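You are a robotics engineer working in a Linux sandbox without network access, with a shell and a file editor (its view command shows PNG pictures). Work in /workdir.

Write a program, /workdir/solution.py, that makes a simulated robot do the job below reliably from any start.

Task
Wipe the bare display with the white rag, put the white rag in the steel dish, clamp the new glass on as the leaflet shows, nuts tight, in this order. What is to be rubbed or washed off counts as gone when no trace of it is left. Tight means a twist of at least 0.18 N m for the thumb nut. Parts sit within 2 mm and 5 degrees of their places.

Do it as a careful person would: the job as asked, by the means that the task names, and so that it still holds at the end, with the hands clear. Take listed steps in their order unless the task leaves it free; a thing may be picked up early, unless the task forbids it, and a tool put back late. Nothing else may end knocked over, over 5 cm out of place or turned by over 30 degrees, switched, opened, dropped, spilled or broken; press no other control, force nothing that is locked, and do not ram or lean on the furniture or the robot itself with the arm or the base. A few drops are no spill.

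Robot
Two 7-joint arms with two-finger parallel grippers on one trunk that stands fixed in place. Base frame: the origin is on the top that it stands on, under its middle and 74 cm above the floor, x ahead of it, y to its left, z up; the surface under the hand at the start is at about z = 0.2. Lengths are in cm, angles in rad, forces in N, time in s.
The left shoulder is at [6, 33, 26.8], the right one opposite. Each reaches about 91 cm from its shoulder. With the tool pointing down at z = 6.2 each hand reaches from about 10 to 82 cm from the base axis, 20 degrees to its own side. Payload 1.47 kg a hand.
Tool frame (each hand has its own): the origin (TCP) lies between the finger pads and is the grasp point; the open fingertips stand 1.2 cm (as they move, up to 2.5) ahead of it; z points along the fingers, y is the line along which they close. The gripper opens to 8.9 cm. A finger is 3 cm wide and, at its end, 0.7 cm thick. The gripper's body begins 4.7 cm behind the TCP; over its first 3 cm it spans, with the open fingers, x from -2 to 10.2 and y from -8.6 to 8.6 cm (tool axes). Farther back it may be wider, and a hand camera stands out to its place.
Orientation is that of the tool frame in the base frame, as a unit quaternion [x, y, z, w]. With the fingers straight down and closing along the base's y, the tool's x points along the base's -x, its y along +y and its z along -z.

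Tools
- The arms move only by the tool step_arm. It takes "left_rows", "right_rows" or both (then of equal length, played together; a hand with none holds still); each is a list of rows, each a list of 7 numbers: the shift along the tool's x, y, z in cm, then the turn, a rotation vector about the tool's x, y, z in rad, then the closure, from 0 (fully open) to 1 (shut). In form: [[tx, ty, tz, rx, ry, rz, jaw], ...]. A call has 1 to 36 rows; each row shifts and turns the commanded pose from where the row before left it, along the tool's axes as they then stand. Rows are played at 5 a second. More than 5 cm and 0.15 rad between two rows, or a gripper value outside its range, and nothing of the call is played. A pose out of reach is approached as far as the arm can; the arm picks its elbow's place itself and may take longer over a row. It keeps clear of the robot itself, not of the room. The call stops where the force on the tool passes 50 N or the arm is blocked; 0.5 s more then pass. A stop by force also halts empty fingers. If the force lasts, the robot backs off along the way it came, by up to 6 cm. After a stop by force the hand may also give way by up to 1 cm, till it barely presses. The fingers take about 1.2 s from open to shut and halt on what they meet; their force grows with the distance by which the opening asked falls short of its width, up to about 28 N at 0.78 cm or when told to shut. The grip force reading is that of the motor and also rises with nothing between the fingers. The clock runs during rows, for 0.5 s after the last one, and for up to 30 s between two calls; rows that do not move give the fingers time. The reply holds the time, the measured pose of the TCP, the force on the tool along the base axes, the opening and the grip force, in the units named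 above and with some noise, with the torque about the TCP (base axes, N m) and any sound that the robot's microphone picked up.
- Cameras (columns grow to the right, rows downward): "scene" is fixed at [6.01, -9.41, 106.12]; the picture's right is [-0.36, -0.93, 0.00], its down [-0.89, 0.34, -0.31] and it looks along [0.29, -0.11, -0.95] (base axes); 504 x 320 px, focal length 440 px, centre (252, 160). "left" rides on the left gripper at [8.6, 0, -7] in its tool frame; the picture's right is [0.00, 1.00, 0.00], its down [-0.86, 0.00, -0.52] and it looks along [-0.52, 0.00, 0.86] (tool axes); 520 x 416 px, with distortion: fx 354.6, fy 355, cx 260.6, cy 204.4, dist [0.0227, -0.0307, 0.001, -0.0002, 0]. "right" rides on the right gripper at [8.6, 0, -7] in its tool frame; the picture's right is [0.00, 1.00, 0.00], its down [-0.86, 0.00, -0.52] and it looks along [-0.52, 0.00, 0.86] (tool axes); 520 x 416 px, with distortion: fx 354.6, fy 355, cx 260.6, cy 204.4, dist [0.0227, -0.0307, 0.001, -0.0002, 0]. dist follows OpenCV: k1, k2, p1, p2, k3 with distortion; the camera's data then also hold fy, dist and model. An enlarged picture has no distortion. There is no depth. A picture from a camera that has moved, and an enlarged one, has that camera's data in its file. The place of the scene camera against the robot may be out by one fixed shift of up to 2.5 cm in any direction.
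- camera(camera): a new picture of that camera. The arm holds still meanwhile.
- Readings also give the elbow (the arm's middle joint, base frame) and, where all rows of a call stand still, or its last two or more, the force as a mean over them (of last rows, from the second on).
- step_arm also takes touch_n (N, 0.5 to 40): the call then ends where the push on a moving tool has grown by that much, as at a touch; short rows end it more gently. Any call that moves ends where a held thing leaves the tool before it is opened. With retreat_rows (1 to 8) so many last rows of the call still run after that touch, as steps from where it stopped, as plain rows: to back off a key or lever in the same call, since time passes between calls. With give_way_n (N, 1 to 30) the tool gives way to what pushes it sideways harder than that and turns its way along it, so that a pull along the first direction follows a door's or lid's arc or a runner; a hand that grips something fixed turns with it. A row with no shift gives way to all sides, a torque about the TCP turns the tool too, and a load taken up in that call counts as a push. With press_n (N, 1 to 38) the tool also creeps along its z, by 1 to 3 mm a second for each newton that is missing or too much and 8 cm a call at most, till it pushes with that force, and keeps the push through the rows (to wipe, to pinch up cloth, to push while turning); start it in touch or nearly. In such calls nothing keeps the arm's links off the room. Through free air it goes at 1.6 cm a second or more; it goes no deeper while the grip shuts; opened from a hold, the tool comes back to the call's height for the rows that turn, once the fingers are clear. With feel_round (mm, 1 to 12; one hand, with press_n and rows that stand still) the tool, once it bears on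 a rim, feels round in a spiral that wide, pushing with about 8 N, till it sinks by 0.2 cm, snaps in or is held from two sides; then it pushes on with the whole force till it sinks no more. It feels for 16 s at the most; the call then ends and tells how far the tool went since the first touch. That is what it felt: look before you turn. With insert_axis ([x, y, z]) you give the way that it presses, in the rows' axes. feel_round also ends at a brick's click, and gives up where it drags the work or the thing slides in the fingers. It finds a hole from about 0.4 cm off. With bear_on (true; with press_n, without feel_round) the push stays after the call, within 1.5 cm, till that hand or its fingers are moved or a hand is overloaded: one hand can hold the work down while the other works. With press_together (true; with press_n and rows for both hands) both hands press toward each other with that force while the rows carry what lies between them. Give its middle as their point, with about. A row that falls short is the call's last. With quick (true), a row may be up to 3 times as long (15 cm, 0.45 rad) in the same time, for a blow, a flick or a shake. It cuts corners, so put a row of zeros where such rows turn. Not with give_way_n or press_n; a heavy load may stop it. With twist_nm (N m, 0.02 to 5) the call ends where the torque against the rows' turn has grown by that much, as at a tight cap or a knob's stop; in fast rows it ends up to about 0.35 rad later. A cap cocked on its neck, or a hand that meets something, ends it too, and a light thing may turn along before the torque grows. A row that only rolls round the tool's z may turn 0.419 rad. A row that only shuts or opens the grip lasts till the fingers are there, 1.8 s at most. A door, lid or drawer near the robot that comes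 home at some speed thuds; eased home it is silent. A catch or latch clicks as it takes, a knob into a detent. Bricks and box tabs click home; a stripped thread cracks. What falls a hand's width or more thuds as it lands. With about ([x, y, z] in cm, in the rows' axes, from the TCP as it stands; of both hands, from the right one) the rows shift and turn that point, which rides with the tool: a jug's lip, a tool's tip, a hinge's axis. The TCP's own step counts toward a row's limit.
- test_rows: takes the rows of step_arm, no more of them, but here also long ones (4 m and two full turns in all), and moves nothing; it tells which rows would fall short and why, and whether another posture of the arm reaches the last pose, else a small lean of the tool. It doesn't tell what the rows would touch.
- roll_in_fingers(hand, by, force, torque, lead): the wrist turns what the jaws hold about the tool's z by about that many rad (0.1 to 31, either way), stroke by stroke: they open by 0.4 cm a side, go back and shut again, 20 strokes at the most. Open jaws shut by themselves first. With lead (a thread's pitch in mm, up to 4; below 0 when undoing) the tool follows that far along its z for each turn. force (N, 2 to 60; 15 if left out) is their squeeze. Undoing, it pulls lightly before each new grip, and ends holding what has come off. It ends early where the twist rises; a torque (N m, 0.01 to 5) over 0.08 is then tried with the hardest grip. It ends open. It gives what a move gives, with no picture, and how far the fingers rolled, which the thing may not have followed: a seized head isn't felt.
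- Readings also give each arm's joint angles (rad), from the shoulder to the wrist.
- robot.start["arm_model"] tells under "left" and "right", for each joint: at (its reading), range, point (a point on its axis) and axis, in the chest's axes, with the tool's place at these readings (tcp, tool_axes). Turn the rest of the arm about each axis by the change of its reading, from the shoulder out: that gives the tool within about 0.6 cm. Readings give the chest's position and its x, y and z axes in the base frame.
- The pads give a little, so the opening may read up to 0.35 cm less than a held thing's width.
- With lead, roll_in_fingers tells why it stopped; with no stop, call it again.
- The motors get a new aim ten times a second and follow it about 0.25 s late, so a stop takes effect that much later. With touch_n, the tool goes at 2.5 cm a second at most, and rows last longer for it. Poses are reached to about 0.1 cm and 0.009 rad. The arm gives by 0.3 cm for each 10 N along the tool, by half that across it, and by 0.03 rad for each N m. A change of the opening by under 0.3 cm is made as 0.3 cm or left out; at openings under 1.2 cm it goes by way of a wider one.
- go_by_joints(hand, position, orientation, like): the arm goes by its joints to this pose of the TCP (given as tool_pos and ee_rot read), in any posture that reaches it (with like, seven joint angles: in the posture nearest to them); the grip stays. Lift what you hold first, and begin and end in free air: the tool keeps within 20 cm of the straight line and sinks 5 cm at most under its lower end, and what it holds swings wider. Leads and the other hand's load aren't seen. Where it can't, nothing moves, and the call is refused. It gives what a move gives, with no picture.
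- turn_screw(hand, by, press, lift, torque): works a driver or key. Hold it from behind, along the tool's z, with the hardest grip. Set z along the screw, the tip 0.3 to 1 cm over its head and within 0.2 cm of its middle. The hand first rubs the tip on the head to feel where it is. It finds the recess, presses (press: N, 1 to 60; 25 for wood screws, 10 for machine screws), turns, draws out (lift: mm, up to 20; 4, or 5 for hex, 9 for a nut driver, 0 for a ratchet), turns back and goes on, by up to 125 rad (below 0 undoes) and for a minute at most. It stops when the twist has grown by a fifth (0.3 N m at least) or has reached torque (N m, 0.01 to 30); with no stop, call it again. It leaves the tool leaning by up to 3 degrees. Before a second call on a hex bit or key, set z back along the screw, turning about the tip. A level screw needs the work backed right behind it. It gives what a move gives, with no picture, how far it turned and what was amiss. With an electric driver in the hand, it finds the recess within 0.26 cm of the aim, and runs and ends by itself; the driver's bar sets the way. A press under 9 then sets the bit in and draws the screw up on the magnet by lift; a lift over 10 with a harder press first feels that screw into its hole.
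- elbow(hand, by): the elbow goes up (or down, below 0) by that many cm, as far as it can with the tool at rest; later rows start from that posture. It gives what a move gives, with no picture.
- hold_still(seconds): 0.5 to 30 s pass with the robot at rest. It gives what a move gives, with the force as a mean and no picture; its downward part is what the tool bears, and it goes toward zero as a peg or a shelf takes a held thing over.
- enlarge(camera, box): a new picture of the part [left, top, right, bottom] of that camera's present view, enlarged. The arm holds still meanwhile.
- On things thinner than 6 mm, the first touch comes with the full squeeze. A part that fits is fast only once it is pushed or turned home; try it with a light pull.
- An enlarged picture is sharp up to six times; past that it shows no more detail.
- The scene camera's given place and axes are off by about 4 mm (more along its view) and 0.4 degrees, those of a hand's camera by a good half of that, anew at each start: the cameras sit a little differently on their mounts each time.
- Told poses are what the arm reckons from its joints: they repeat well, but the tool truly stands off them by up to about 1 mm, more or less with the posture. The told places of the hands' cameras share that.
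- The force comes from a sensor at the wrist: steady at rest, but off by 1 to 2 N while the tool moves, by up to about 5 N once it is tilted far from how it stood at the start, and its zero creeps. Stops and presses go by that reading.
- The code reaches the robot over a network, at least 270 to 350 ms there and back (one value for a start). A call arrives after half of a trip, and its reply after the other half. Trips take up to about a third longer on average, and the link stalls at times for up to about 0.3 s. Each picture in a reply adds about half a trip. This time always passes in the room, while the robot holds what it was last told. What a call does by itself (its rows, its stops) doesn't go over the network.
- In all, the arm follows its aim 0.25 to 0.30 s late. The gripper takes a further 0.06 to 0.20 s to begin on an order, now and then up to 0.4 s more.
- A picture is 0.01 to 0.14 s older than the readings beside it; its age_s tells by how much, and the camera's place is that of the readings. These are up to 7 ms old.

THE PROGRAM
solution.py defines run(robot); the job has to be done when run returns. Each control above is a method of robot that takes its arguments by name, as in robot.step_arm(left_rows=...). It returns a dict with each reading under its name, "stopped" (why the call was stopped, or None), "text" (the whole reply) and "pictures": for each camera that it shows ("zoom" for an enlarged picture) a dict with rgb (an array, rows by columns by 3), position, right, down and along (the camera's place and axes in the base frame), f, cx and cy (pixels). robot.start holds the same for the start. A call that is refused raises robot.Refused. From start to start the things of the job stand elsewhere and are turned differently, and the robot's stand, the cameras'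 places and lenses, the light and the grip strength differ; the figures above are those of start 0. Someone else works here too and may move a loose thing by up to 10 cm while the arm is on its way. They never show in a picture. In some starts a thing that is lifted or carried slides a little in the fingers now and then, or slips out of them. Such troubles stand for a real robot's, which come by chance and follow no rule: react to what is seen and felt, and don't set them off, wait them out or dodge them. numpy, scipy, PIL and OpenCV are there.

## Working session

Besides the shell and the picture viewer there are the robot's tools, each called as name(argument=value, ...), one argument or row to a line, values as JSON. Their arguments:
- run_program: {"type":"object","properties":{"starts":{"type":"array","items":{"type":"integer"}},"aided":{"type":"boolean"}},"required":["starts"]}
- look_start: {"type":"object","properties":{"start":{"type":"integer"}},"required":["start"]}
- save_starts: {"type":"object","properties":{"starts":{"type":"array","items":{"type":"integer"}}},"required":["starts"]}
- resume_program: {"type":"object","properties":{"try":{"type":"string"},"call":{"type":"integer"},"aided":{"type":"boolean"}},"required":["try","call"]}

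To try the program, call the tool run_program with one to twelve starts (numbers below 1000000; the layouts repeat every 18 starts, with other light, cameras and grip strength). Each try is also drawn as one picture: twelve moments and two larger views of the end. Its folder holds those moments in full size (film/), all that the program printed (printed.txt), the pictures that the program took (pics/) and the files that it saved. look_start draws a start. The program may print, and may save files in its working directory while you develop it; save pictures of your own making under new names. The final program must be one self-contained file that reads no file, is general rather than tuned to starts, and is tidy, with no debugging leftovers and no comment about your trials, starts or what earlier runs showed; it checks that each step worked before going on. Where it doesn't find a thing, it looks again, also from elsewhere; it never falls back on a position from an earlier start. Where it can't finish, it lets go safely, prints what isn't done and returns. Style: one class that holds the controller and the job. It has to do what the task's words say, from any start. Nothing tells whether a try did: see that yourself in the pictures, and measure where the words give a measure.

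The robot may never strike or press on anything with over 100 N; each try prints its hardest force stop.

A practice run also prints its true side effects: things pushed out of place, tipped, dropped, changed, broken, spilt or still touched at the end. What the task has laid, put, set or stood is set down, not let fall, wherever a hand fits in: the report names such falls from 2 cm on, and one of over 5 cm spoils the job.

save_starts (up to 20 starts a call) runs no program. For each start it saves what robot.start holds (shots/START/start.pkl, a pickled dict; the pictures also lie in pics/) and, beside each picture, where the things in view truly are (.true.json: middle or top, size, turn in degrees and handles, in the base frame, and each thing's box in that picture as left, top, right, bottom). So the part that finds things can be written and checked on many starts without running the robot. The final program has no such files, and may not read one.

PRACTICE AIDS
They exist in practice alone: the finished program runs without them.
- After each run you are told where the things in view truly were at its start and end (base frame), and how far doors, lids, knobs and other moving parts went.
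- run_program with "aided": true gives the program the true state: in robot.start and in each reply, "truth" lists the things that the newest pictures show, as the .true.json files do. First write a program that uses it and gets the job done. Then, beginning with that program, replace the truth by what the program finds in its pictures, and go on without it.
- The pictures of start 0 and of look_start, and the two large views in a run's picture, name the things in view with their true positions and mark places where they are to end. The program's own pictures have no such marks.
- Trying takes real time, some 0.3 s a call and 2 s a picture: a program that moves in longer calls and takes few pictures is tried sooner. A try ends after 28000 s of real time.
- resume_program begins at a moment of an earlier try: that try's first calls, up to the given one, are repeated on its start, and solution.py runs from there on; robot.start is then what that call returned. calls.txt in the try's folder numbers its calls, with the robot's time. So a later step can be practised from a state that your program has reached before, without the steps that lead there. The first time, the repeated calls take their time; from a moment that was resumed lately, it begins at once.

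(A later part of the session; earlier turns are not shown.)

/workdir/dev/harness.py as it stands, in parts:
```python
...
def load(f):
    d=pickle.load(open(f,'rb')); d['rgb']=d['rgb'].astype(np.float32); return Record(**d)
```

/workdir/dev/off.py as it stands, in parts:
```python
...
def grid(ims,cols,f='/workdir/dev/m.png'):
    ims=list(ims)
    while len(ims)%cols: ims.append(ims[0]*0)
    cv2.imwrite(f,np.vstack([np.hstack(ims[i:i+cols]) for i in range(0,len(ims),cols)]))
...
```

run_program(
  starts=[504,508,512,513,514,515,517,520,521,522,526,528],
  aided=true,
)

```text
start 504: the program ran to its end; ended at 215 s after 83 calls; force stops 0; side effects: none; picture: runs/041_start504/film.png
truly, at the start (base frame, cm): white rag middle [38.9, -31.3, 1.5], its own corners [[40.6, -28.7, 2.2], [41.4, -29.4, 1.6], [41.2, -29.4, 1.0], [39.9, -29.1, 0.5]], 31% lying open; bare display middle [25.2, -6.4, 1.5], turned -3.0 degrees; dish top [41.5, -19.8, 0.6], turned -90.0 degrees; end guide middle [29.3, -68.9, 0.7], turned 98.0 degrees; cover glass middle [25.8, 4.6, 1.4], turned -3.0 degrees; silicone pad middle [39.5, -45.8, 0.6], turned 40.0 degrees; pressure plate middle [19.2, -51.3, 0.6], turned 13.0 degrees; nylon washer middle [39.6, -36.8, 0.5], turned -12.0 degrees; nylon washer middle [34.6, -54.9, 0.5], turned 113.0 degrees; thumb nut middle [47.2, -4.2, 0.9], turned 62.0 degrees; thumb nut middle [42.7, 9.1, 0.9], turned -75.0 degrees; steel dish middle [41.5, -19.8, 1.3], turned -90.0 degrees; leaflet middle [61.4, -36.8, 13.5], turned -101.0 degrees; glass rest middle [25.6, -0.4, 0.8], turned -93.0 degrees
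truly, at the end (base frame, cm): white rag middle [38.0, -10.2, 1.4], its own corners [[37.0, -13.3, 2.6], [35.8, -13.6, 3.2], [33.9, -7.8, 0.7], [36.2, -7.1, 0.5]], 50% lying open; bare display middle [25.2, -6.4, 1.5], turned -3.0 degrees; dish top [41.5, -19.8, 0.6], turned -90.0 degrees; cover glass middle [25.8, 4.6, 1.4], turned -3.0 degrees; silicone pad middle [39.5, -45.8, 0.6], turned 40.0 degrees; pressure plate middle [19.2, -51.3, 0.6], turned 13.0 degrees; nylon washer middle [39.6, -36.8, 0.5], turned -12.0 degrees; nylon washer middle [34.6, -54.9, 0.5], turned 113.0 degrees; thumb nut middle [47.2, -4.2, 0.9], turned 62.0 degrees; thumb nut middle [42.7, 9.1, 0.9], turned -75.0 degrees
The job is done.

start 508: the program ran to its end; ended at 215 s after 83 calls; force stops 0; side effects: none; picture: runs/041_start508/film.png
truly, at the start (base frame, cm): white rag middle [38.9, -31.3, 1.5], its own corners [[40.6, -28.7, 2.2], [41.4, -29.4, 1.6], [41.2, -29.4, 1.0], [39.9, -29.1, 0.5]], 31% lying open; bare display middle [20.9, -7.5, 1.5], turned -4.0 degrees; dish top [41.5, -19.8, 0.6], turned -90.0 degrees; end guide middle [42.7, -59.5, 0.8], turned -178.0 degrees; cover glass middle [21.8, 3.4, 1.4], turned -4.0 degrees; silicone pad middle [40.4, -43.2, 0.6], turned 169.0 degrees; pressure plate middle [20.1, -56.4, 0.6], turned 10.0 degrees; nylon washer middle [26.3, -67.6, 0.5], turned -171.0 degrees; nylon washer middle [45.2, -67.3, 0.5], turned 40.0 degrees; thumb nut middle [41.8, 7.6, 0.9], turned 42.0 degrees; steel dish middle [41.5, -19.8, 1.3], turned -90.0 degrees; leaflet middle [62.8, -18.5, 13.5], turned -90.0 degrees; glass rest middle [21.4, -1.6, 0.8], turned -94.0 degrees
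truly, at the end (base frame, cm): white rag middle [33.4, -9.2, 1.7], its own corners [[30.5, -10.6, 2.1], [29.3, -8.1, 2.7], [30.6, -6.2, 0.6], [34.7, -12.1, 0.5]], 43% lying open; bare display middle [20.9, -7.6, 1.5], turned -4.0 degrees; dish top [41.5, -19.8, 0.6], turned -90.0 degrees; end guide middle [42.7, -59.5, 0.8], turned -178.0 degrees; cover glass middle [21.8, 3.4, 1.4], turned -4.0 degrees; silicone pad middle [40.4, -43.2, 0.6], turned 169.0 degrees; pressure plate middle [20.1, -56.4, 0.6], turned 10.0 degrees; thumb nut middle [19.1, -19.7, 0.7], turned 140.0 degrees; thumb nut middle [41.8, 7.6, 0.9], turned 42.0 degrees
The job is done.

start 512: the program ran to its end; ended at 205 s after 82 calls; force stops 0; side effects: none; picture: runs/041_start512/film.png
truly, at the start (base frame, cm): white rag middle [38.9, -26.4, 1.5], its own corners [[40.5, -23.7, 2.2], [41.4, -24.4, 1.6], [41.2, -24.4, 1.0], [39.9, -24.1, 0.5]], 31% lying open; bare display middle [24.1, -0.9, 1.5], turned -14.0 degrees; dish top [42.5, -8.4, 0.6], turned -179.0 degrees; end guide middle [44.4, -33.3, 0.8], turned 25.0 degrees; cover glass middle [26.8, 9.8, 1.4], turned -14.0 degrees; silicone pad middle [40.2, -44.1, 0.6], turned -22.0 degrees; pressure plate middle [19.6, -54.9, 0.6], turned -121.0 degrees; nylon washer middle [38.1, -60.6, 0.5], turned 148.0 degrees; nylon washer middle [32.7, -52.2, 0.5], turned -69.0 degrees; thumb nut middle [20.1, -14.7, 0.9], turned 90.0 degrees; thumb nut middle [40.5, 4.5, 0.9], turned 125.0 degrees; steel dish middle [42.5, -8.4, 1.3], turned -179.0 degrees; leaflet middle [64.2, -18.1, 13.5], turned -98.0 degrees; glass rest middle [25.6, 4.9, 0.8], turned -104.0 degrees
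truly, at the end (base frame, cm): white rag middle [38.7, 13.7, 2.0], its own corners [[36.0, 14.9, 2.8], [37.3, 15.9, 1.8], [37.4, 16.1, 1.2], [37.1, 15.6, 0.5]], 29% lying open; bare display middle [24.1, -0.9, 1.5], turned -14.0 degrees; dish top [42.5, -8.4, 0.6], turned -179.0 degrees; end guide middle [44.4, -33.3, 0.8], turned 25.0 degrees; cover glass middle [26.8, 9.8, 1.4], turned -14.0 degrees; silicone pad middle [40.2, -44.1, 0.6], turned -22.0 degrees; pressure plate middle [19.6, -54.9, 0.6], turned -121.0 degrees; nylon washer middle [38.1, -60.6, 0.5], turned 148.0 degrees; nylon washer middle [32.7, -52.2, 0.5], turned -69.0 degrees; thumb nut middle [20.1, -14.7, 0.9], turned 90.0 degrees; thumb nut middle [40.5, 4.5, 0.9], turned 125.0 degrees; stock carton middle [65.1, 31.4, 7.5], turned 3.0 degrees; stock carton middle [65.3, 31.7, 4.5], turned 0.0 degrees
The job is done.

start 513: the program ran to its end; ended at 205 s after 83 calls; force stops 0; side effects: none; picture: runs/041_start513/film.png
truly, at the start (base frame, cm): white rag middle [38.9, -31.4, 1.5], its own corners [[40.5, -28.7, 2.2], [41.4, -29.4, 1.6], [41.2, -29.4, 1.0], [39.9, -29.1, 0.5]], 31% lying open; bare display middle [23.6, -3.2, 1.5], turned 10.0 degrees; dish top [39.6, -18.7, 0.6], turned -80.0 degrees; end guide middle [42.3, -67.3, 0.8], turned 36.0 degrees; cover glass middle [21.6, 7.6, 1.4], turned 10.0 degrees; silicone pad middle [39.8, -43.8, 0.6], turned -94.0 degrees; pressure plate middle [28.7, -59.0, 0.6], turned 88.0 degrees; nylon washer middle [53.3, -44.5, 0.5], turned -148.0 degrees; thumb nut middle [34.4, -3.4, 0.9], turned 92.0 degrees; thumb nut middle [38.9, -5.5, 0.9], turned -86.0 degrees; steel dish middle [39.6, -18.7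, 1.3], turned -80.0 degrees; leaflet middle [63.9, -17.6, 13.5], turned -96.0 degrees; glass rest middle [22.5, 2.7, 0.8], turned -80.0 degrees
truly, at the end (base frame, cm): white rag middle [33.3, 5.9, 1.0], its own corners [[34.3, 10.6, 0.5], [35.9, 9.3, 0.5], [36.2, 1.9, 0.9], [35.8, 3.2, 0.5]], 59% lying open; bare display middle [23.6, -3.2, 1.5], turned 10.0 degrees; dish top [39.6, -18.7, 0.6], turned -80.0 degrees; end guide middle [42.3, -67.3, 0.8], turned 36.0 degrees; cover glass middle [21.6, 7.6, 1.4], turned 10.0 degrees; silicone pad middle [39.8, -43.8, 0.6], turned -94.0 degrees; pressure plate middle [28.7, -59.0, 0.6], turned 88.0 degrees; nylon washer middle [20.2, -32.6, 0.5], turned -132.0 degrees; nylon washer middle [53.3, -44.5, 0.5], turned -148.0 degrees; thumb nut middle [34.4, -3.4, 0.9], turned 92.0 degrees; thumb nut middle [38.9, -5.5, 0.9], turned -86.0 degrees
The job is done.

start 514: the program ran to its end; ended at 208 s after 83 calls; force stops 0; side effects: none; picture: runs/041_start514/film.png
truly, at the start (base frame, cm): white rag middle [38.9, -26.4, 1.5], its own corners [[40.5, -23.7, 2.2], [41.4, -24.4, 1.6], [41.2, -24.4, 1.0], [39.9, -24.1, 0.5]], 31% lying open; bare display middle [27.9, 0.8, 1.5], turned 24.0 degrees; dish top [41.5, -14.8, 0.6], turned -90.0 degrees; end guide middle [41.0, -42.4, 0.8], turned -4.0 degrees; cover glass middle [23.5, 10.8, 1.4], turned 24.0 degrees; silicone pad middle [32.8, -41.3, 0.6], turned -96.0 degrees; nylon washer middle [49.6, -32.9, 0.5], turned -119.0 degrees; nylon washer middle [31.8, -57.8, 0.5], turned -159.0 degrees; thumb nut middle [43.4, 9.8, 0.9], turned -111.0 degrees; thumb nut middle [40.5, -2.2, 0.9], turned 111.0 degrees; steel dish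 middle [41.5, -14.8, 1.3], turned -90.0 degrees; leaflet middle [65.1, -22.6, 13.5], turned -93.0 degrees; glass rest middle [25.5, 6.3, 0.8], turned -66.0 degrees; stock carton middle [65.1, 31.4, 7.5], turned 3.0 degrees
truly, at the end (base frame, cm): white rag middle [36.2, 7.7, 1.0], its own corners [[33.0, 5.0, 1.9], [33.4, 4.9, 2.5], [34.8, 11.5, 1.3], [34.7, 11.9, 0.6]], 54% lying open; bare display middle [27.9, 0.8, 1.5], turned 24.0 degrees; dish top [41.5, -14.8, 0.6], turned -90.0 degrees; end guide middle [41.0, -42.4, 0.8], turned -4.0 degrees; cover glass middle [23.5, 10.8, 1.4], turned 24.0 degrees; silicone pad middle [32.8, -41.3, 0.6], turned -96.0 degrees; pressure plate middle [22.6, -53.2, 0.6], turned 103.0 degrees; thumb nut middle [43.4, 9.8, 0.9], turned -111.0 degrees; thumb nut middle [40.5, -2.2, 0.9], turned 111.0 degrees; stock carton middle [65.1, 31.4, 7.5], turned 3.0 degrees; stock carton middle [65.3, 31.7, 4.5], turned 0.0 degrees
The job is done.

start 515: the program ran to its end; ended at 194 s after 84 calls; force stops 0; side effects: none; picture: runs/041_start515/film.png
truly, at the start (base frame, cm): white rag middle [38.9, -26.3, 1.5], its own corners [[40.6, -23.7, 2.2], [41.4, -24.4, 1.6], [41.2, -24.4, 1.0], [39.9, -24.1, 0.5]], 31% lying open; bare display middle [20.2, 2.6, 1.5], turned -13.0 degrees; dish top [41.5, -14.8, 0.6], turned -90.0 degrees; end guide middle [35.1, -59.5, 0.8], turned -66.0 degrees; cover glass middle [22.6, 13.3, 1.4], turned -13.0 degrees; silicone pad middle [45.2, -41.6, 0.6], turned 129.0 degrees; pressure plate middle [19.6, -58.3, 0.6], turned 133.0 degrees; nylon washer middle [48.1, -56.0, 0.5], turned 157.0 degrees; thumb nut middle [36.7, 17.2, 0.9], turned 102.0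 degrees; thumb nut middle [22.1, -6.9, 0.9], turned -56.0 degrees; steel dish middle [41.5, -14.8, 1.3], turned -90.0 degrees; glass rest middle [21.5, 8.5, 0.8], turned -103.0 degrees; leaflet middle [64.3, -27.4, 13.5], turned -88.0 degrees
truly, at the end (base frame, cm): white rag middle [32.6, 5.8, 2.0], its own corners [[30.0, 6.8, 2.9], [31.1, 7.8, 1.7], [31.1, 7.9, 1.1], [30.6, 7.5, 0.6]], 27% lying open; bare display middle [20.2, 2.6, 1.5], turned -13.0 degrees; dish top [41.5, -14.8, 0.6], turned -90.0 degrees; end guide middle [35.1, -59.5, 0.8], turned -66.0 degrees; cover glass middle [22.6, 13.3, 1.4], turned -13.0 degrees; silicone pad middle [45.2, -41.6, 0.6], turned 129.0 degrees; pressure plate middle [19.6, -58.3, 0.6], turned 133.0 degrees; thumb nut middle [36.7, 17.2, 0.9], turned 102.0 degrees; thumb nut middle [22.1, -6.9, 0.9], turned -56.0 degrees; stock carton middle [65.1, 31.4, 7.5], turned 3.0 degrees; stock carton middle [65.3, 31.7, 4.5], turned 0.0 degrees
The job is done.

start 517: the program ran to its end; ended at 193 s after 82 calls; force stops 0; side effects: none; picture: runs/041_start517/film.png
truly, at the start (base frame, cm): white rag middle [33.9, -26.4, 1.5], its own corners [[35.5, -23.7, 2.2], [36.4, -24.4, 1.6], [36.2, -24.4, 1.0], [34.9, -24.1, 0.5]], 31% lying open; bare display middle [17.8, 0.0, 1.5], turned 12.0 degrees; dish top [36.5, -14.8, 0.6], turned -90.0 degrees; end guide middle [36.7, -34.2, 0.8], turned 88.0 degrees; cover glass middle [15.5, 10.7, 1.4], turned 12.0 degrees; silicone pad middle [37.4, -56.5, 0.6], turned 94.0 degrees; pressure plate middle [17.2, -48.2, 0.6], turned -100.0 degrees; nylon washer middle [26.2, -54.5, 0.5], turned -86.0 degrees; nylon washer middle [31.4, -45.3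, 0.5], turned -173.0 degrees; thumb nut middle [34.7, 22.3, 0.9], turned -3.0 degrees; thumb nut middle [14.7, -17.3, 0.9], turned -105.0 degrees; steel dish middle [36.5, -14.8, 1.3], turned -90.0 degrees; leaflet middle [55.9, -32.8, 13.5], turned -92.0 degrees; glass rest middle [16.5, 5.8, 0.8], turned -78.0 degrees
truly, at the end (base frame, cm): white rag middle [28.7, 5.8, 1.9], its own corners [[25.9, 7.4, 2.5], [27.1, 8.1, 1.4], [27.4, 8.0, 0.9], [27.4, 7.3, 0.6]], 29% lying open; bare display middle [17.8, 0.0, 1.5], turned 12.0 degrees; dish top [36.5, -14.8, 0.6], turned -90.0 degrees; end guide middle [36.7, -34.2, 0.8], turned 88.0 degrees; cover glass middle [15.5, 10.7, 1.4], turned 12.0 degrees; silicone pad middle [37.4, -56.5, 0.6], turned 94.0 degrees; pressure plate middle [17.2, -48.2, 0.6], turned -100.0 degrees; nylon washer middle [31.4, -45.3, 0.5], turned -173.0 degrees; thumb nut middle [34.7, 22.3, 0.9], turned -3.0 degrees; thumb nut middle [14.7, -17.3, 0.9], turned -105.0 degrees; stock carton middle [60.1, 31.4, 7.5], turned 3.0 degrees; stock carton middle [60.3, 31.7, 4.5], turned 0.0 degrees; stock carton middle [60.5, 32.0, 1.5], turned -2.0 degrees
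The job is done.

start 520: the program ran to its end; ended at 195 s after 84 calls; force stops 0; side effects: none; picture: runs/041_start520/film.png
truly, at the start (base frame, cm): white rag middle [38.9, -21.4, 1.5], its own corners [[40.6, -18.7, 2.2], [41.4, -19.4, 1.6], [41.2, -19.4, 1.0], [39.9, -19.1, 0.5]], 31% lying open; bare display middle [19.6, 3.1, 1.4], turned 3.0 degrees; dish top [41.5, -9.8, 0.6], turned -90.0 degrees; end guide middle [29.0, -53.7, 0.8], turned 104.0 degrees; cover glass middle [19.1, 14.1, 1.3], turned 3.0 degrees; silicone pad middle [29.5, -42.3, 0.6], turned -101.0 degrees; pressure plate middle [20.0, -42.8, 0.6], turned -85.0 degrees; nylon washer middle [32.0, 6.1, 0.5], turned 7.0 degrees; nylon washer middle [38.4, -31.4, 0.5], turned 49.0 degrees; thumb nut middle [50.7, 5.0, 0.9], turned -113.0 degrees; thumb nut middle [35.0, 13.0, 0.9], turned -165.0 degrees; steel dish middle [41.5, -9.8, 1.3], turned -90.0 degrees; leaflet middle [62.7, -26.5, 13.5], turned -104.0 degrees; glass rest middle [19.4, 9.1, 0.7], turned -87.0 degrees
truly, at the end (base frame, cm): white rag middle [30.8, 17.7, 2.0], its own corners [[27.9, 18.9, 2.6], [29.1, 19.8, 1.7], [29.6, 19.8, 1.0], [29.3, 19.4, 0.5]], 27% lying open; bare display middle [19.6, 3.1, 1.4], turned 3.0 degrees; dish top [41.5, -9.8, 0.6], turned -90.0 degrees; cover glass middle [19.1, 14.1, 1.3], turned 3.0 degrees; silicone pad middle [29.5, -42.3, 0.6], turned -101.0 degrees; pressure plate middle [20.0, -42.8, 0.6], turned -85.0 degrees; nylon washer middle [32.0, 6.1, 0.5], turned 7.0 degrees; thumb nut middle [50.7, 5.0, 0.9], turned -113.0 degrees; thumb nut middle [35.0, 13.0, 0.9], turned -165.0 degrees; stock carton middle [65.1, 36.4, 7.5], turned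 3.0 degrees; stock carton middle [65.3, 36.7, 4.5], turned 0.0 degrees; stock carton middle [65.5, 37.0, 1.5], turned -2.0 degrees
The job is done.

start 521: the program ran to its end; ended at 236 s after 92 calls; force stops 0; side effects: none; picture: runs/041_start521/film.png
truly, at the start (base frame, cm): white rag middle [38.9, -31.3, 1.5], its own corners [[40.6, -28.7, 2.2], [41.4, -29.4, 1.6], [41.2, -29.4, 1.0], [39.9, -29.1, 0.5]], 31% lying open; bare display middle [19.5, -3.3, 1.5], turned -31.0 degrees; dish top [41.5, -19.8, 0.6], turned -90.0 degrees; end guide middle [41.9, -43.8, 0.8], turned -18.0 degrees; cover glass middle [25.1, 6.1, 1.4], turned -31.0 degrees; silicone pad middle [33.0, -43.2, 0.6], turned -86.0 degrees; pressure plate middle [19.4, -61.4, 0.6], turned 166.0 degrees; nylon washer middle [50.3, -60.1, 0.5], turned 61.0 degrees; nylon washer middle [40.3, -59.9, 0.5], turned 155.0 degrees; thumb nut middle [30.2, 15.9, 0.9], turned 10.0 degrees; thumb nut middle [31.8, -12.1, 0.9], turned 9.0 degrees; steel dish middle [41.5, -19.8, 1.3], turned -90.0 degrees; glass rest middle [22.6, 1.8, 0.8], turned -121.0 degrees; leaflet middle [58.9, -28.2, 13.5], turned -87.0 degrees
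truly, at the end (base frame, cm): white rag middle [31.7, -3.5, 1.0], its own corners [[34.8, -0.8, 0.5], [35.2, -0.4, 1.1], [33.7, -7.8, 1.1], [31.9, -7.8, 0.6]], 56% lying open; bare display middle [19.5, -3.3, 1.5], turned -31.0 degrees; dish top [41.5, -19.8, 0.6], turned -90.0 degrees; end guide middle [41.9, -43.8, 0.8], turned -18.0 degrees; cover glass middle [25.1, 6.1, 1.4], turned -31.0 degrees; silicone pad middle [33.0, -43.2, 0.6], turned -86.0 degrees; pressure plate middle [19.4, -61.4, 0.6], turned 166.0 degrees; thumb nut middle [30.2, 15.9, 0.9], turned 10.0 degrees; thumb nut middle [31.8, -12.1, 0.9], turned 9.0 degrees
The job is done.

start 522: the program ran to its end; ended at 209 s after 83 calls; force stops 0; side effects: none; picture: runs/041_start522/film.png
truly, at the start (base frame, cm): white rag middle [38.9, -31.3, 1.5], its own corners [[40.6, -28.7, 2.2], [41.4, -29.4, 1.6], [41.2, -29.4, 1.0], [39.9, -29.1, 0.5]], 31% lying open; bare display middle [25.2, -6.4, 1.5], turned -3.0 degrees; dish top [41.5, -19.8, 0.6], turned -90.0 degrees; end guide middle [29.3, -68.9, 0.7], turned 98.0 degrees; cover glass middle [25.8, 4.6, 1.4], turned -3.0 degrees; silicone pad middle [39.5, -45.8, 0.6], turned 40.0 degrees; pressure plate middle [19.2, -51.3, 0.6], turned 13.0 degrees; nylon washer middle [39.6, -36.8, 0.5], turned -12.0 degrees; nylon washer middle [34.6, -54.9, 0.5], turned 113.0 degrees; thumb nut middle [47.2, -4.2, 0.9], turned 62.0 degrees; thumb nut middle [42.7, 9.1, 0.9], turned -75.0 degrees; glass rest middle [25.6, -0.4, 0.8], turned -93.0 degrees; steel dish middle [41.5, -19.8, 1.3], turned -90.0 degrees; leaflet middle [61.4, -36.8, 13.5], turned -101.0 degrees
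truly, at the end (base frame, cm): white rag middle [38.3, -9.8, 1.4], its own corners [[35.8, -13.2, 1.8], [35.2, -12.7, 2.9], [35.6, -6.0, 1.1], [37.2, -6.3, 0.7]], 48% lying open; bare display middle [25.2, -6.4, 1.5], turned -3.0 degrees; dish top [41.5, -19.8, 0.6], turned -90.0 degrees; end guide middle [29.3, -68.9, 0.7], turned 98.0 degrees; cover glass middle [25.8, 4.6, 1.4], turned -3.0 degrees; silicone pad middle [39.5, -45.8, 0.6], turned 40.0 degrees; pressure plate middle [19.2, -51.3, 0.6], turned 13.0 degrees; nylon washer middle [39.6, -36.8, 0.5], turned -12.0 degrees; nylon washer middle [34.6, -54.9, 0.5], turned 113.0 degrees; thumb nut middle [47.2, -4.2, 0.9], turned 62.0 degrees; thumb nut middle [42.7, 9.1, 0.9], turned -75.0 degrees
The job is done.

start 526: the program ran to its end; ended at 221 s after 83 calls; force stops 0; side effects: none; picture: runs/041_start526/film.png
truly, at the start (base frame, cm): white rag middle [38.9, -31.4, 1.5], its own corners [[40.5, -28.7, 2.2], [41.4, -29.4, 1.6], [41.2, -29.4, 1.0], [39.9, -29.1, 0.5]], 31% lying open; bare display middle [20.9, -7.6, 1.5], turned -4.0 degrees; dish top [41.5, -19.8, 0.6], turned -90.0 degrees; end guide middle [42.7, -59.5, 0.8], turned -178.0 degrees; cover glass middle [21.8, 3.4, 1.4], turned -4.0 degrees; silicone pad middle [40.4, -43.2, 0.6], turned 169.0 degrees; pressure plate middle [20.1, -56.4, 0.6], turned 10.0 degrees; nylon washer middle [45.2, -67.3, 0.5], turned 40.0 degrees; thumb nut middle [19.1, -19.7, 0.7], turned 140.0 degrees; thumb nut middle [41.8, 7.6, 0.9], turned 42.0 degrees; glass rest middle [21.4, -1.6, 0.8], turned -94.0 degrees; steel dish middle [41.5, -19.8, 1.3], turned -90.0 degrees; leaflet middle [62.8, -18.5, 13.5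], turned -90.0 degrees
truly, at the end (base frame, cm): white rag middle [33.1, -8.1, 1.8], its own corners [[29.9, -9.1, 2.8], [29.5, -7.8, 1.1], [30.1, -6.7, 0.5], [33.0, -7.6, 0.5]], 33% lying open; bare display middle [20.9, -7.6, 1.5], turned -4.0 degrees; dish top [41.5, -19.8, 0.6], turned -90.0 degrees; end guide middle [42.7, -59.5, 0.8], turned -178.0 degrees; cover glass middle [21.8, 3.4, 1.4], turned -4.0 degrees; silicone pad middle [40.4, -43.2, 0.6], turned 169.0 degrees; pressure plate middle [20.1, -56.4, 0.6], turned 10.0 degrees; thumb nut middle [19.1, -19.7, 0.7], turned 140.0 degrees; thumb nut middle [41.8, 7.6, 0.9], turned 42.0 degrees
The job is done.

start 528: the program ran to its end; ended at 203 s after 84 calls; force stops 0; side effects: none; picture: runs/041_start528/film.png
truly, at the start (base frame, cm): white rag middle [33.9, -31.3, 1.5], its own corners [[35.6, -28.7, 2.2], [36.4, -29.4, 1.6], [36.2, -29.4, 1.0], [34.9, -29.1, 0.5]], 31% lying open; bare display middle [17.1, -1.6, 1.5], turned 1.0 degrees; dish top [36.5, -19.8, 0.6], turned -90.0 degrees; end guide middle [42.1, -62.2, 0.8], turned -79.0 degrees; cover glass middle [16.9, 9.4, 1.4], turned 1.0 degrees; silicone pad middle [24.6, -44.9, 0.6], turned -82.0 degrees; pressure plate middle [15.4, -61.6, 0.6], turned -177.0 degrees; nylon washer middle [47.0, -44.5, 0.5], turned -71.0 degrees; nylon washer middle [33.1, -43.6, 0.5], turned 71.0 degrees; thumb nut middle [32.9, -3.9, 0.9], turned 105.0 degrees; thumb nut middle [27.8, 0.9, 0.9], turned 0.0 degrees; steel dish middle [36.5, -19.8, 1.3], turned -90.0 degrees; leaflet middle [57.6, -16.4, 13.5], turned -85.0 degrees; glass rest middle [17.0, 4.4, 0.8], turned -89.0 degrees
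truly, at the end (base frame, cm): white rag middle [28.6, 7.8, 1.9], its own corners [[25.6, 8.9, 2.5], [26.8, 9.8, 1.5], [27.1, 9.5, 1.1], [26.9, 9.3, 0.6]], 27% lying open; bare display middle [17.2, -1.6, 1.5], turned 1.0 degrees; dish top [36.5, -19.8, 0.6], turned -90.0 degrees; end guide middle [42.1, -62.2, 0.8], turned -79.0 degrees; cover glass middle [16.9, 9.4, 1.4], turned 1.0 degrees; silicone pad middle [24.6, -44.9, 0.6], turned -82.0 degrees; pressure plate middle [15.4, -61.6, 0.6], turned -177.0 degrees; thumb nut middle [32.9, -3.9, 0.9], turned 105.0 degrees; thumb nut middle [27.8, 0.9, 0.9], turned 0.0 degrees; stock carton middle [60.1, 26.4, 7.5], turned 3.0 degrees; stock carton middle [60.3, 26.7, 4.5], turned 0.0 degrees; stock carton middle [60.5, 27.0, 1.5], turned -2.0 degrees; steel dish middle [36.5, -19.8, 1.3], turned -90.0 degrees
The job is done.
```

```bash
cd /workdir; for r in runs/041_*; do echo $r $(grep -h "smear\|Mishap" $r/log.txt | sed 's/.*smear//' | tr '\n' '|'); done; cd dev; python3 - <<'E'
from off import *
ims=[]
for r in sorted(glob.glob('/workdir/runs/041_*')):
    F=[np.load(f) for f in sorted(glob.glob(r+'/face*.npy'))]
    row=[F[0],F[1],F[2],F[3],F[-1],np.min(F[1:],0)]
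    ims+=[cv2.copyMakeBorder(np.clip(f*4,0,255).astype(np.uint8),2,2,2,2,cv2.BORDER_CONSTANT,value=128) for f in row]
grid(ims,6)
E
```

```text
runs/041_start504 0.024 0.024| 0.275 0.002| 0.125 0.012|
runs/041_start508 0.071 0.071| 0.075 0.071| 0.165 0.071|
runs/041_start512 0.006 0.006| 0.011 0.015| 0.003 0.011|
runs/041_start513 0.015 0.015| 0.005 0.015| 0.016 0.015|
runs/041_start514 0.010 0.010| 0.018 0.013| 0.003 0.013|
runs/041_start515 0.018 0.018| 0.011 0.018| 0.003 0.011|
runs/041_start517 0.002 0.002| 0.000 0.002| 0.003 0.002|
runs/041_start520 0.003 0.003| 0.010 0.010| 0.004 0.010|
runs/041_start521 0.006 0.006| 0.003 0.004| 0.001 0.004|
runs/041_start522 0.036 0.036| 0.036 0.036| 0.286 0.036|
runs/041_start526 0.022 0.022| 0.016 0.016| 0.096 0.026|
runs/041_start528 0.001 0.001| 0.002 0.001| 0.001 0.001|
```

View /workdir/dev/m.png

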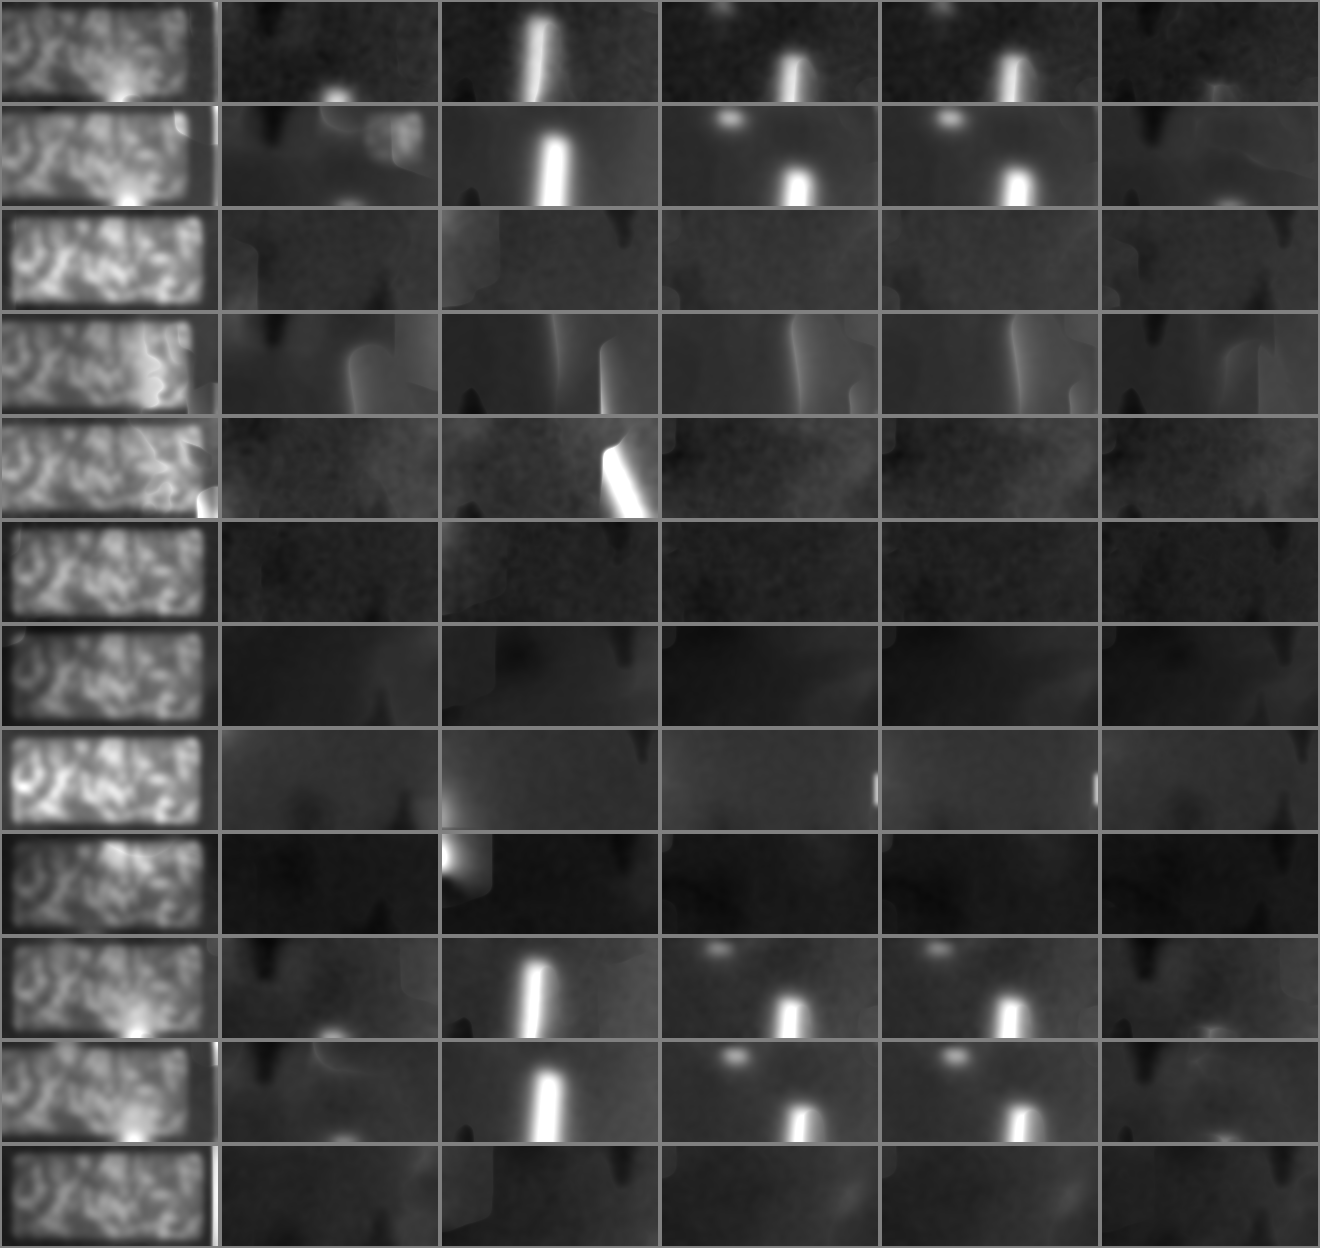

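```bash
cd /workdir; for s in 504 508 513 526 528; do grep -h "display" runs/041_start$s/log.txt | cut -c1-190; echo; done; grep -n "DISPLAY" src/b_parts.py; sed -n 1,200p src/b_parts.py
```

```text
[  31.5|   44]   survey 4 display True (25.30 -6.19 1.21 -2.6° t0.7) 0.73+0.88/1.00  
[  75.4|  100] == wipe_display #3
[ 100.0|  161]   confirm 14 display True (25.12 -6.46 1.21 -3.3° t0.7) 0.62+0.97/0.64  TRUE [25.2, -6.4] [1.3, 1.6] y-3.0 t0
[ 132.1|  353]   confirm 16 display True (25.11 -6.57 1.26 -2.9° t0.5) 0.50+0.88/1.00  TRUE [25.2, -6.4] [1.3, 1.6] y-3.0 t0
[ 164.1|  569]   confirm 18 display True (25.11 -6.49 1.23 -3.3° t0.4) 0.77+0.75/0.91  TRUE [25.2, -6.4] [1.3, 1.6] y-3.0 t0
[ 196.0|  764]   confirm 20 display True (25.09 -6.46 1.21 -3.3° t0.7) 0.62+0.94/0.68  TRUE [25.2, -6.4] [1.3, 1.6] y-3.0 t0

[  30.9|   44]   survey 4 display True (20.73 -7.39 1.25 -4.0° t0.9) 0.67+0.88/1.00  
[  74.8|   97] == wipe_display #3
[ 100.7|  161]   confirm 14 display True (21.02 -7.67 1.21 -4.4° t0.5) 0.60+0.81/0.69  TRUE [20.9, -7.5] [1.3, 1.6] y-4.0 t0
[ 132.6|  367]   confirm 16 display True (21.05 -7.70 1.21 -4.5° t0.2) 0.75+0.86/0.84  TRUE [20.9, -7.5] [1.3, 1.6] y-4.0 t0
[ 164.4|  572]   confirm 18 display True (21.01 -7.69 1.25 -4.2° t0.2) 0.81+0.69/0.96  TRUE [20.9, -7.5] [1.3, 1.6] y-4.0 t0
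[ 196.2|  755]   confirm 20 display True (21.02 -7.69 1.18 -4.4° t0.6) 0.61+0.91/0.66  TRUE [20.9, -7.6] [1.3, 1.6] y-4.0 t0

[  30.6|   42]   survey 4 display True (23.65 -3.23 1.21 9.8° t0.9) 0.70+0.97/1.00  
[  75.2|   94] == wipe_display #3
[ 101.5|  158]   confirm 14 display True (23.63 -3.59 1.19 9.9° t0.5) 0.62+0.98/0.56  TRUE [23.6, -3.2] [1.3, 1.6] y10.0 t0
[ 128.3|  324]   confirm 16 display True (23.63 -3.60 1.24 10.0° t0.5) 0.81+0.99/0.85  TRUE [23.6, -3.2] [1.3, 1.6] y10.0 t0
[ 155.1|  507]   confirm 18 display True (23.60 -3.65 1.27 10.1° t0.2) 0.75+0.90/0.93  TRUE [23.6, -3.2] [1.3, 1.6] y10.0 t0
[ 181.9|  676]   confirm 20 display True (23.64 -3.55 1.17 10.0° t0.6) 0.61+0.91/0.59  TRUE [23.6, -3.2] [1.3, 1.6] y10.0 t0

[  32.4|   48]   survey 4 display True (21.03 -7.69 1.31 -3.9° t0.6) 0.68+0.91/1.00  
[  77.5|  108] == wipe_display #3
[ 105.2|  175]   confirm 14 display True (20.79 -7.44 1.16 -4.3° t0.7) 0.61+0.97/0.60  TRUE [20.9, -7.6] [1.3, 1.6] y-4.0 t0
[ 137.2|  388]   confirm 16 display True (20.77 -7.47 1.21 -4.4° t0.2) 0.77+0.87/0.86  TRUE [20.9, -7.6] [1.3, 1.6] y-4.0 t0
[ 169.1|  595]   confirm 18 display True (20.77 -7.45 1.19 -4.4° t0.5) 0.81+0.76/0.95  TRUE [20.9, -7.6] [1.3, 1.6] y-4.0 t0
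[ 201.2|  786]   confirm 20 display True (20.75 -7.47 1.20 -4.3° t0.6) 0.63+0.91/0.68  TRUE [20.9, -7.6] [1.3, 1.6] y-4.0 t0

[  31.9|   49]   survey 4 display True (16.71 -2.01 1.25 1.0° t0.6) 0.56+0.97/1.00  
[  82.2|  112] == wipe_display #3
[ 106.5|  182]   confirm 15 display True (17.05 -1.72 1.19 1.2° t0.7) 0.78+0.97/0.74  TRUE [17.1, -1.6] [1.3, 1.6] y1.0 t0
[ 133.2|  375]   confirm 17 display True (17.06 -1.61 1.22 1.5° t1.0) 0.87+0.96/0.95  TRUE [17.1, -1.6] [1.3, 1.6] y1.0 t0
[ 159.8|  554]   confirm 19 display True (17.11 -1.65 1.35 1.4° t0.6) 0.80+0.87/0.96  TRUE [17.2, -1.6] [1.3, 1.6] y1.0 t0
[ 186.7|  721]   confirm 21 display True (17.04 -1.74 1.15 1.2° t0.8) 1.00+0.98/0.76  TRUE [17.2, -1.6] [1.3, 1.6] y1.0 t0

88:DISPLAY = make_kind("display", "black", PHONE, 0.3, [TAB], patches=[("black", [PHONE]), ("orange", [TAB])],


# ---------------------------------------------------------------------- the parts


def slab(length, width, radius=0.0, x=0.0):
    """The corners of a rounded rectangle, anticlockwise."""
    corners = []
    for quarter, (sx, sy) in enumerate(((1, 1), (-1, 1), (-1, -1), (1, -1))):
        for angle in (quarter + np.linspace(0, 1, 5 if radius else 1)) * np.pi / 2:
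            corners.append((x + sx * (length / 2 - radius) + radius * np.cos(angle),
                            sy * (width / 2 - radius) + radius * np.sin(angle)))
    return np.array(corners)


def disc(diameter, x=0.0, y=0.0, sides=32):
    angles = np.arange(sides) * 2 * np.pi / sides
    return np.c_[np.cos(angles), np.sin(angles)] * diameter / 2 / np.cos(np.pi / sides) + (x, y)


def bore(diameter, x=0.0, y=0.0):
    return disc(diameter, x, y, 16)[::-1]


def edge_points(polygons, z):
    """Points on polygons at height z, each with the direction that leads out of its polygon."""
    points, normals = [], []
    for corners in polygons:
        for start, side in zip(corners, np.roll(corners, -1, 0) - corners):
            length = np.linalg.norm(side)
            count = int(np.ceil(length / 0.4))
            points += [(*(start + side * (step + 0.5) / count), z) for step in range(count)]
            normals += [(side[1] / length, -side[0] / length, 0.0)] * count
    return np.reshape(points, (-1, 3)), np.reshape(normals, (-1, 3))


def make_faces(outline, height, wall, marks=(), collar=()):
    """A thing's edges on its top and on its underside, where a collar may stand out."""
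    faces = []
    for rim, end, faint in ((height, height, ()), (height - wall, 0.0, collar)):
        parts = [edge_points([outline], rim), edge_points(marks, end), edge_points(faint, end)]
        part = np.repeat(range(3), [len(points) for points, _ in parts])
        points, normals = (np.concatenate(column) for column in zip(*parts))
        faces.append(Record(points=points, normals=normals, rim=part == 0, faint=part == 2, z=rim))
    return faces


def make_kind(name, colour, outline, height, marks=(), wall=None, collar=(), **more):
    """What is known of one kind of thing.

    To see it: marks, further edges on its faces; wall, how far down its sides reach; patches, the colours
    and shapes by which it is found; channels, the mixes of red, green and blue that show its edges;
    period, the turn after which it looks the same (0 if it is round); rests, the height at which it lies;
    falls, the turns in which it can come to rest after a fall; sure, the merit from which a sighting counts;
    borne, the share of its edges that must show after a fall; edgewise, the patch as which it shows when it
    stands on edge; squeezed, its other shape in the fingers.
    To handle it: solids, what the fingers must keep clear of; held, its width between them; squeeze, how much
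    further they are told to shut; bite, how far over its underside their tips stay; offsets, how far off its
    middle it may be taken, the best first; entry, the height at which it meets the jig; home, the height
    under which it has gone in; seat, the height at which it ends.
    """
    size, wall = (*np.ptp(outline, axis=0), height), height if wall is None else wall
    kind = Record(name=name, size=size, wall=wall, faces=make_faces(outline, height, wall, marks, collar),
                  middle=frame((0, 0, height - wall / 2)), patches=[(colour, [outline, *marks])],
                  channels=np.eye(3), period=np.pi, rests=MAT, falls=(), sure=1.4, borne=0.72, edgewise=None,
                  squeezed=None, soft=False, solids=[(outline, height)], held=size[1], squeeze=0.6,
                  offsets=(0.0, 1.3, -1.3, 2.6, -2.6))
    vars(kind).update(more)
    return kind


PHONE = slab(12.4, 5.7, 0.6)
TAB = slab(0.6, 3.04, x=-5.77)
FORK = np.array([(-1.62, -3.4), (1.62, -3.4), (1.62, -2.88), (0.26, -2.88),
                 (0.26, 2.88), (1.62, 2.88), (1.62, 3.4), (-1.62, 3.4)])
ON_RIM = [(x, y, 0) for x, y in disc(np.pi, sides=8) * np.cos(np.pi / 8)]

BED = make_kind("jig", "red", slab(11.2, 4.6), 0.4, wall=0.0, rests=JIG_TOP, channels=np.array([[1.0], [-1], [0]]))
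RAG, SPREAD_RAG = (make_kind("rag", "cloth", disc(width), height, period=0, bite=bite, soft=True, sure=1.1,
                             held=0.95, squeeze=0.95, offsets=offsets)
                   for width, height, bite, offsets in ((5.4, 2.2, 0.6, (0.0,)), (4.2, 1.0, 0.03, (0.0, 1.2, -1.2))))
DISH = make_kind("dish", "grey", slab(12.5, 10.0, 1.3), 2.2, sure=1.1, borne=0.45,
                 solids=[(slab(12.5, 10.0), 0.4)] + [(slab(12.5, 0.8) + (0, y), 2.2) for y in (-4.6, 4.6)]
                 + [(slab(0.8, 10.0, x=x), 2.2) for x in (-5.85, 5.85)])
GUIDE = make_kind("end guide", "blue", FORK, 1.2, [bore(0.55, -0.69, y) for y in (-2, 2)], period=2 * np.pi,
                  falls=[(0, np.pi / 2, 0), (0, -np.pi / 2, 0)], sure=1.2, bite=0.3, offsets=(0.0,),
                  entry=2.6, home=1.8, seat=JIG_TOP)
DISPLAY = make_kind("display", "black", PHONE, 0.3, [TAB], patches=[("black", [PHONE]), ("orange", [TAB])],
                    period=2 * np.pi, rests=1.3, sure=1.05, bite=-0.18, entry=2.6, home=2.25, seat=1.8)
GLASS = make_kind("glass", "white", PHONE, 0.2, [slab(10.4, 5.08)[::-1]], rests=1.3, bite=-0.27,
                  entry=2.6, home=2.47, seat=2.1)
PAD = make_kind("pad", "red", slab(12.2, 5.5, 0.6), 0.75, borne=0.6, bite=0.15, entry=2.6, home=2.44, seat=2.27,
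                squeezed=make_kind("pad", "red", slab(12.2, 5.35, 0.6), 0.75))
PLATE = make_kind("pressure plate", "dark", slab(22.0, 5.0), 0.8, [bore(0.74, x) for x in (-STUD.along, STUD.along)],
                  squeeze=0.9, bite=0.15, offsets=(2.4, -2.4, 4.0, -4.0, 5.5, -5.5, 7.0, -7.0),
                  entry=STUD.tip, home=3.3, seat=2.9)
WASHER = make_kind("washer", "white", disc(2.0), 0.5, [bore(0.67)], period=0, falls=ON_RIM, sure=1.35, bite=0.0,
                   edgewise=("grey", [disc(1.4)]), offsets=(0.0, 0.7, -0.7), entry=STUD.tip, home=4.1, seat=3.7)
NUT = make_kind("nut", "brass", disc(2.74), 1.4, [bore(0.62)], wall=0.9, collar=[disc(1.4, sides=16)], period=0,
                falls=[(np.pi, 0, 0), *ON_RIM], sure=1.1, borne=0.3, held=2.7, bite=0.3, offsets=(0.0, 0.7, -0.7),
                entry=STUD.tip, home=5.2, seat=4.8)
```

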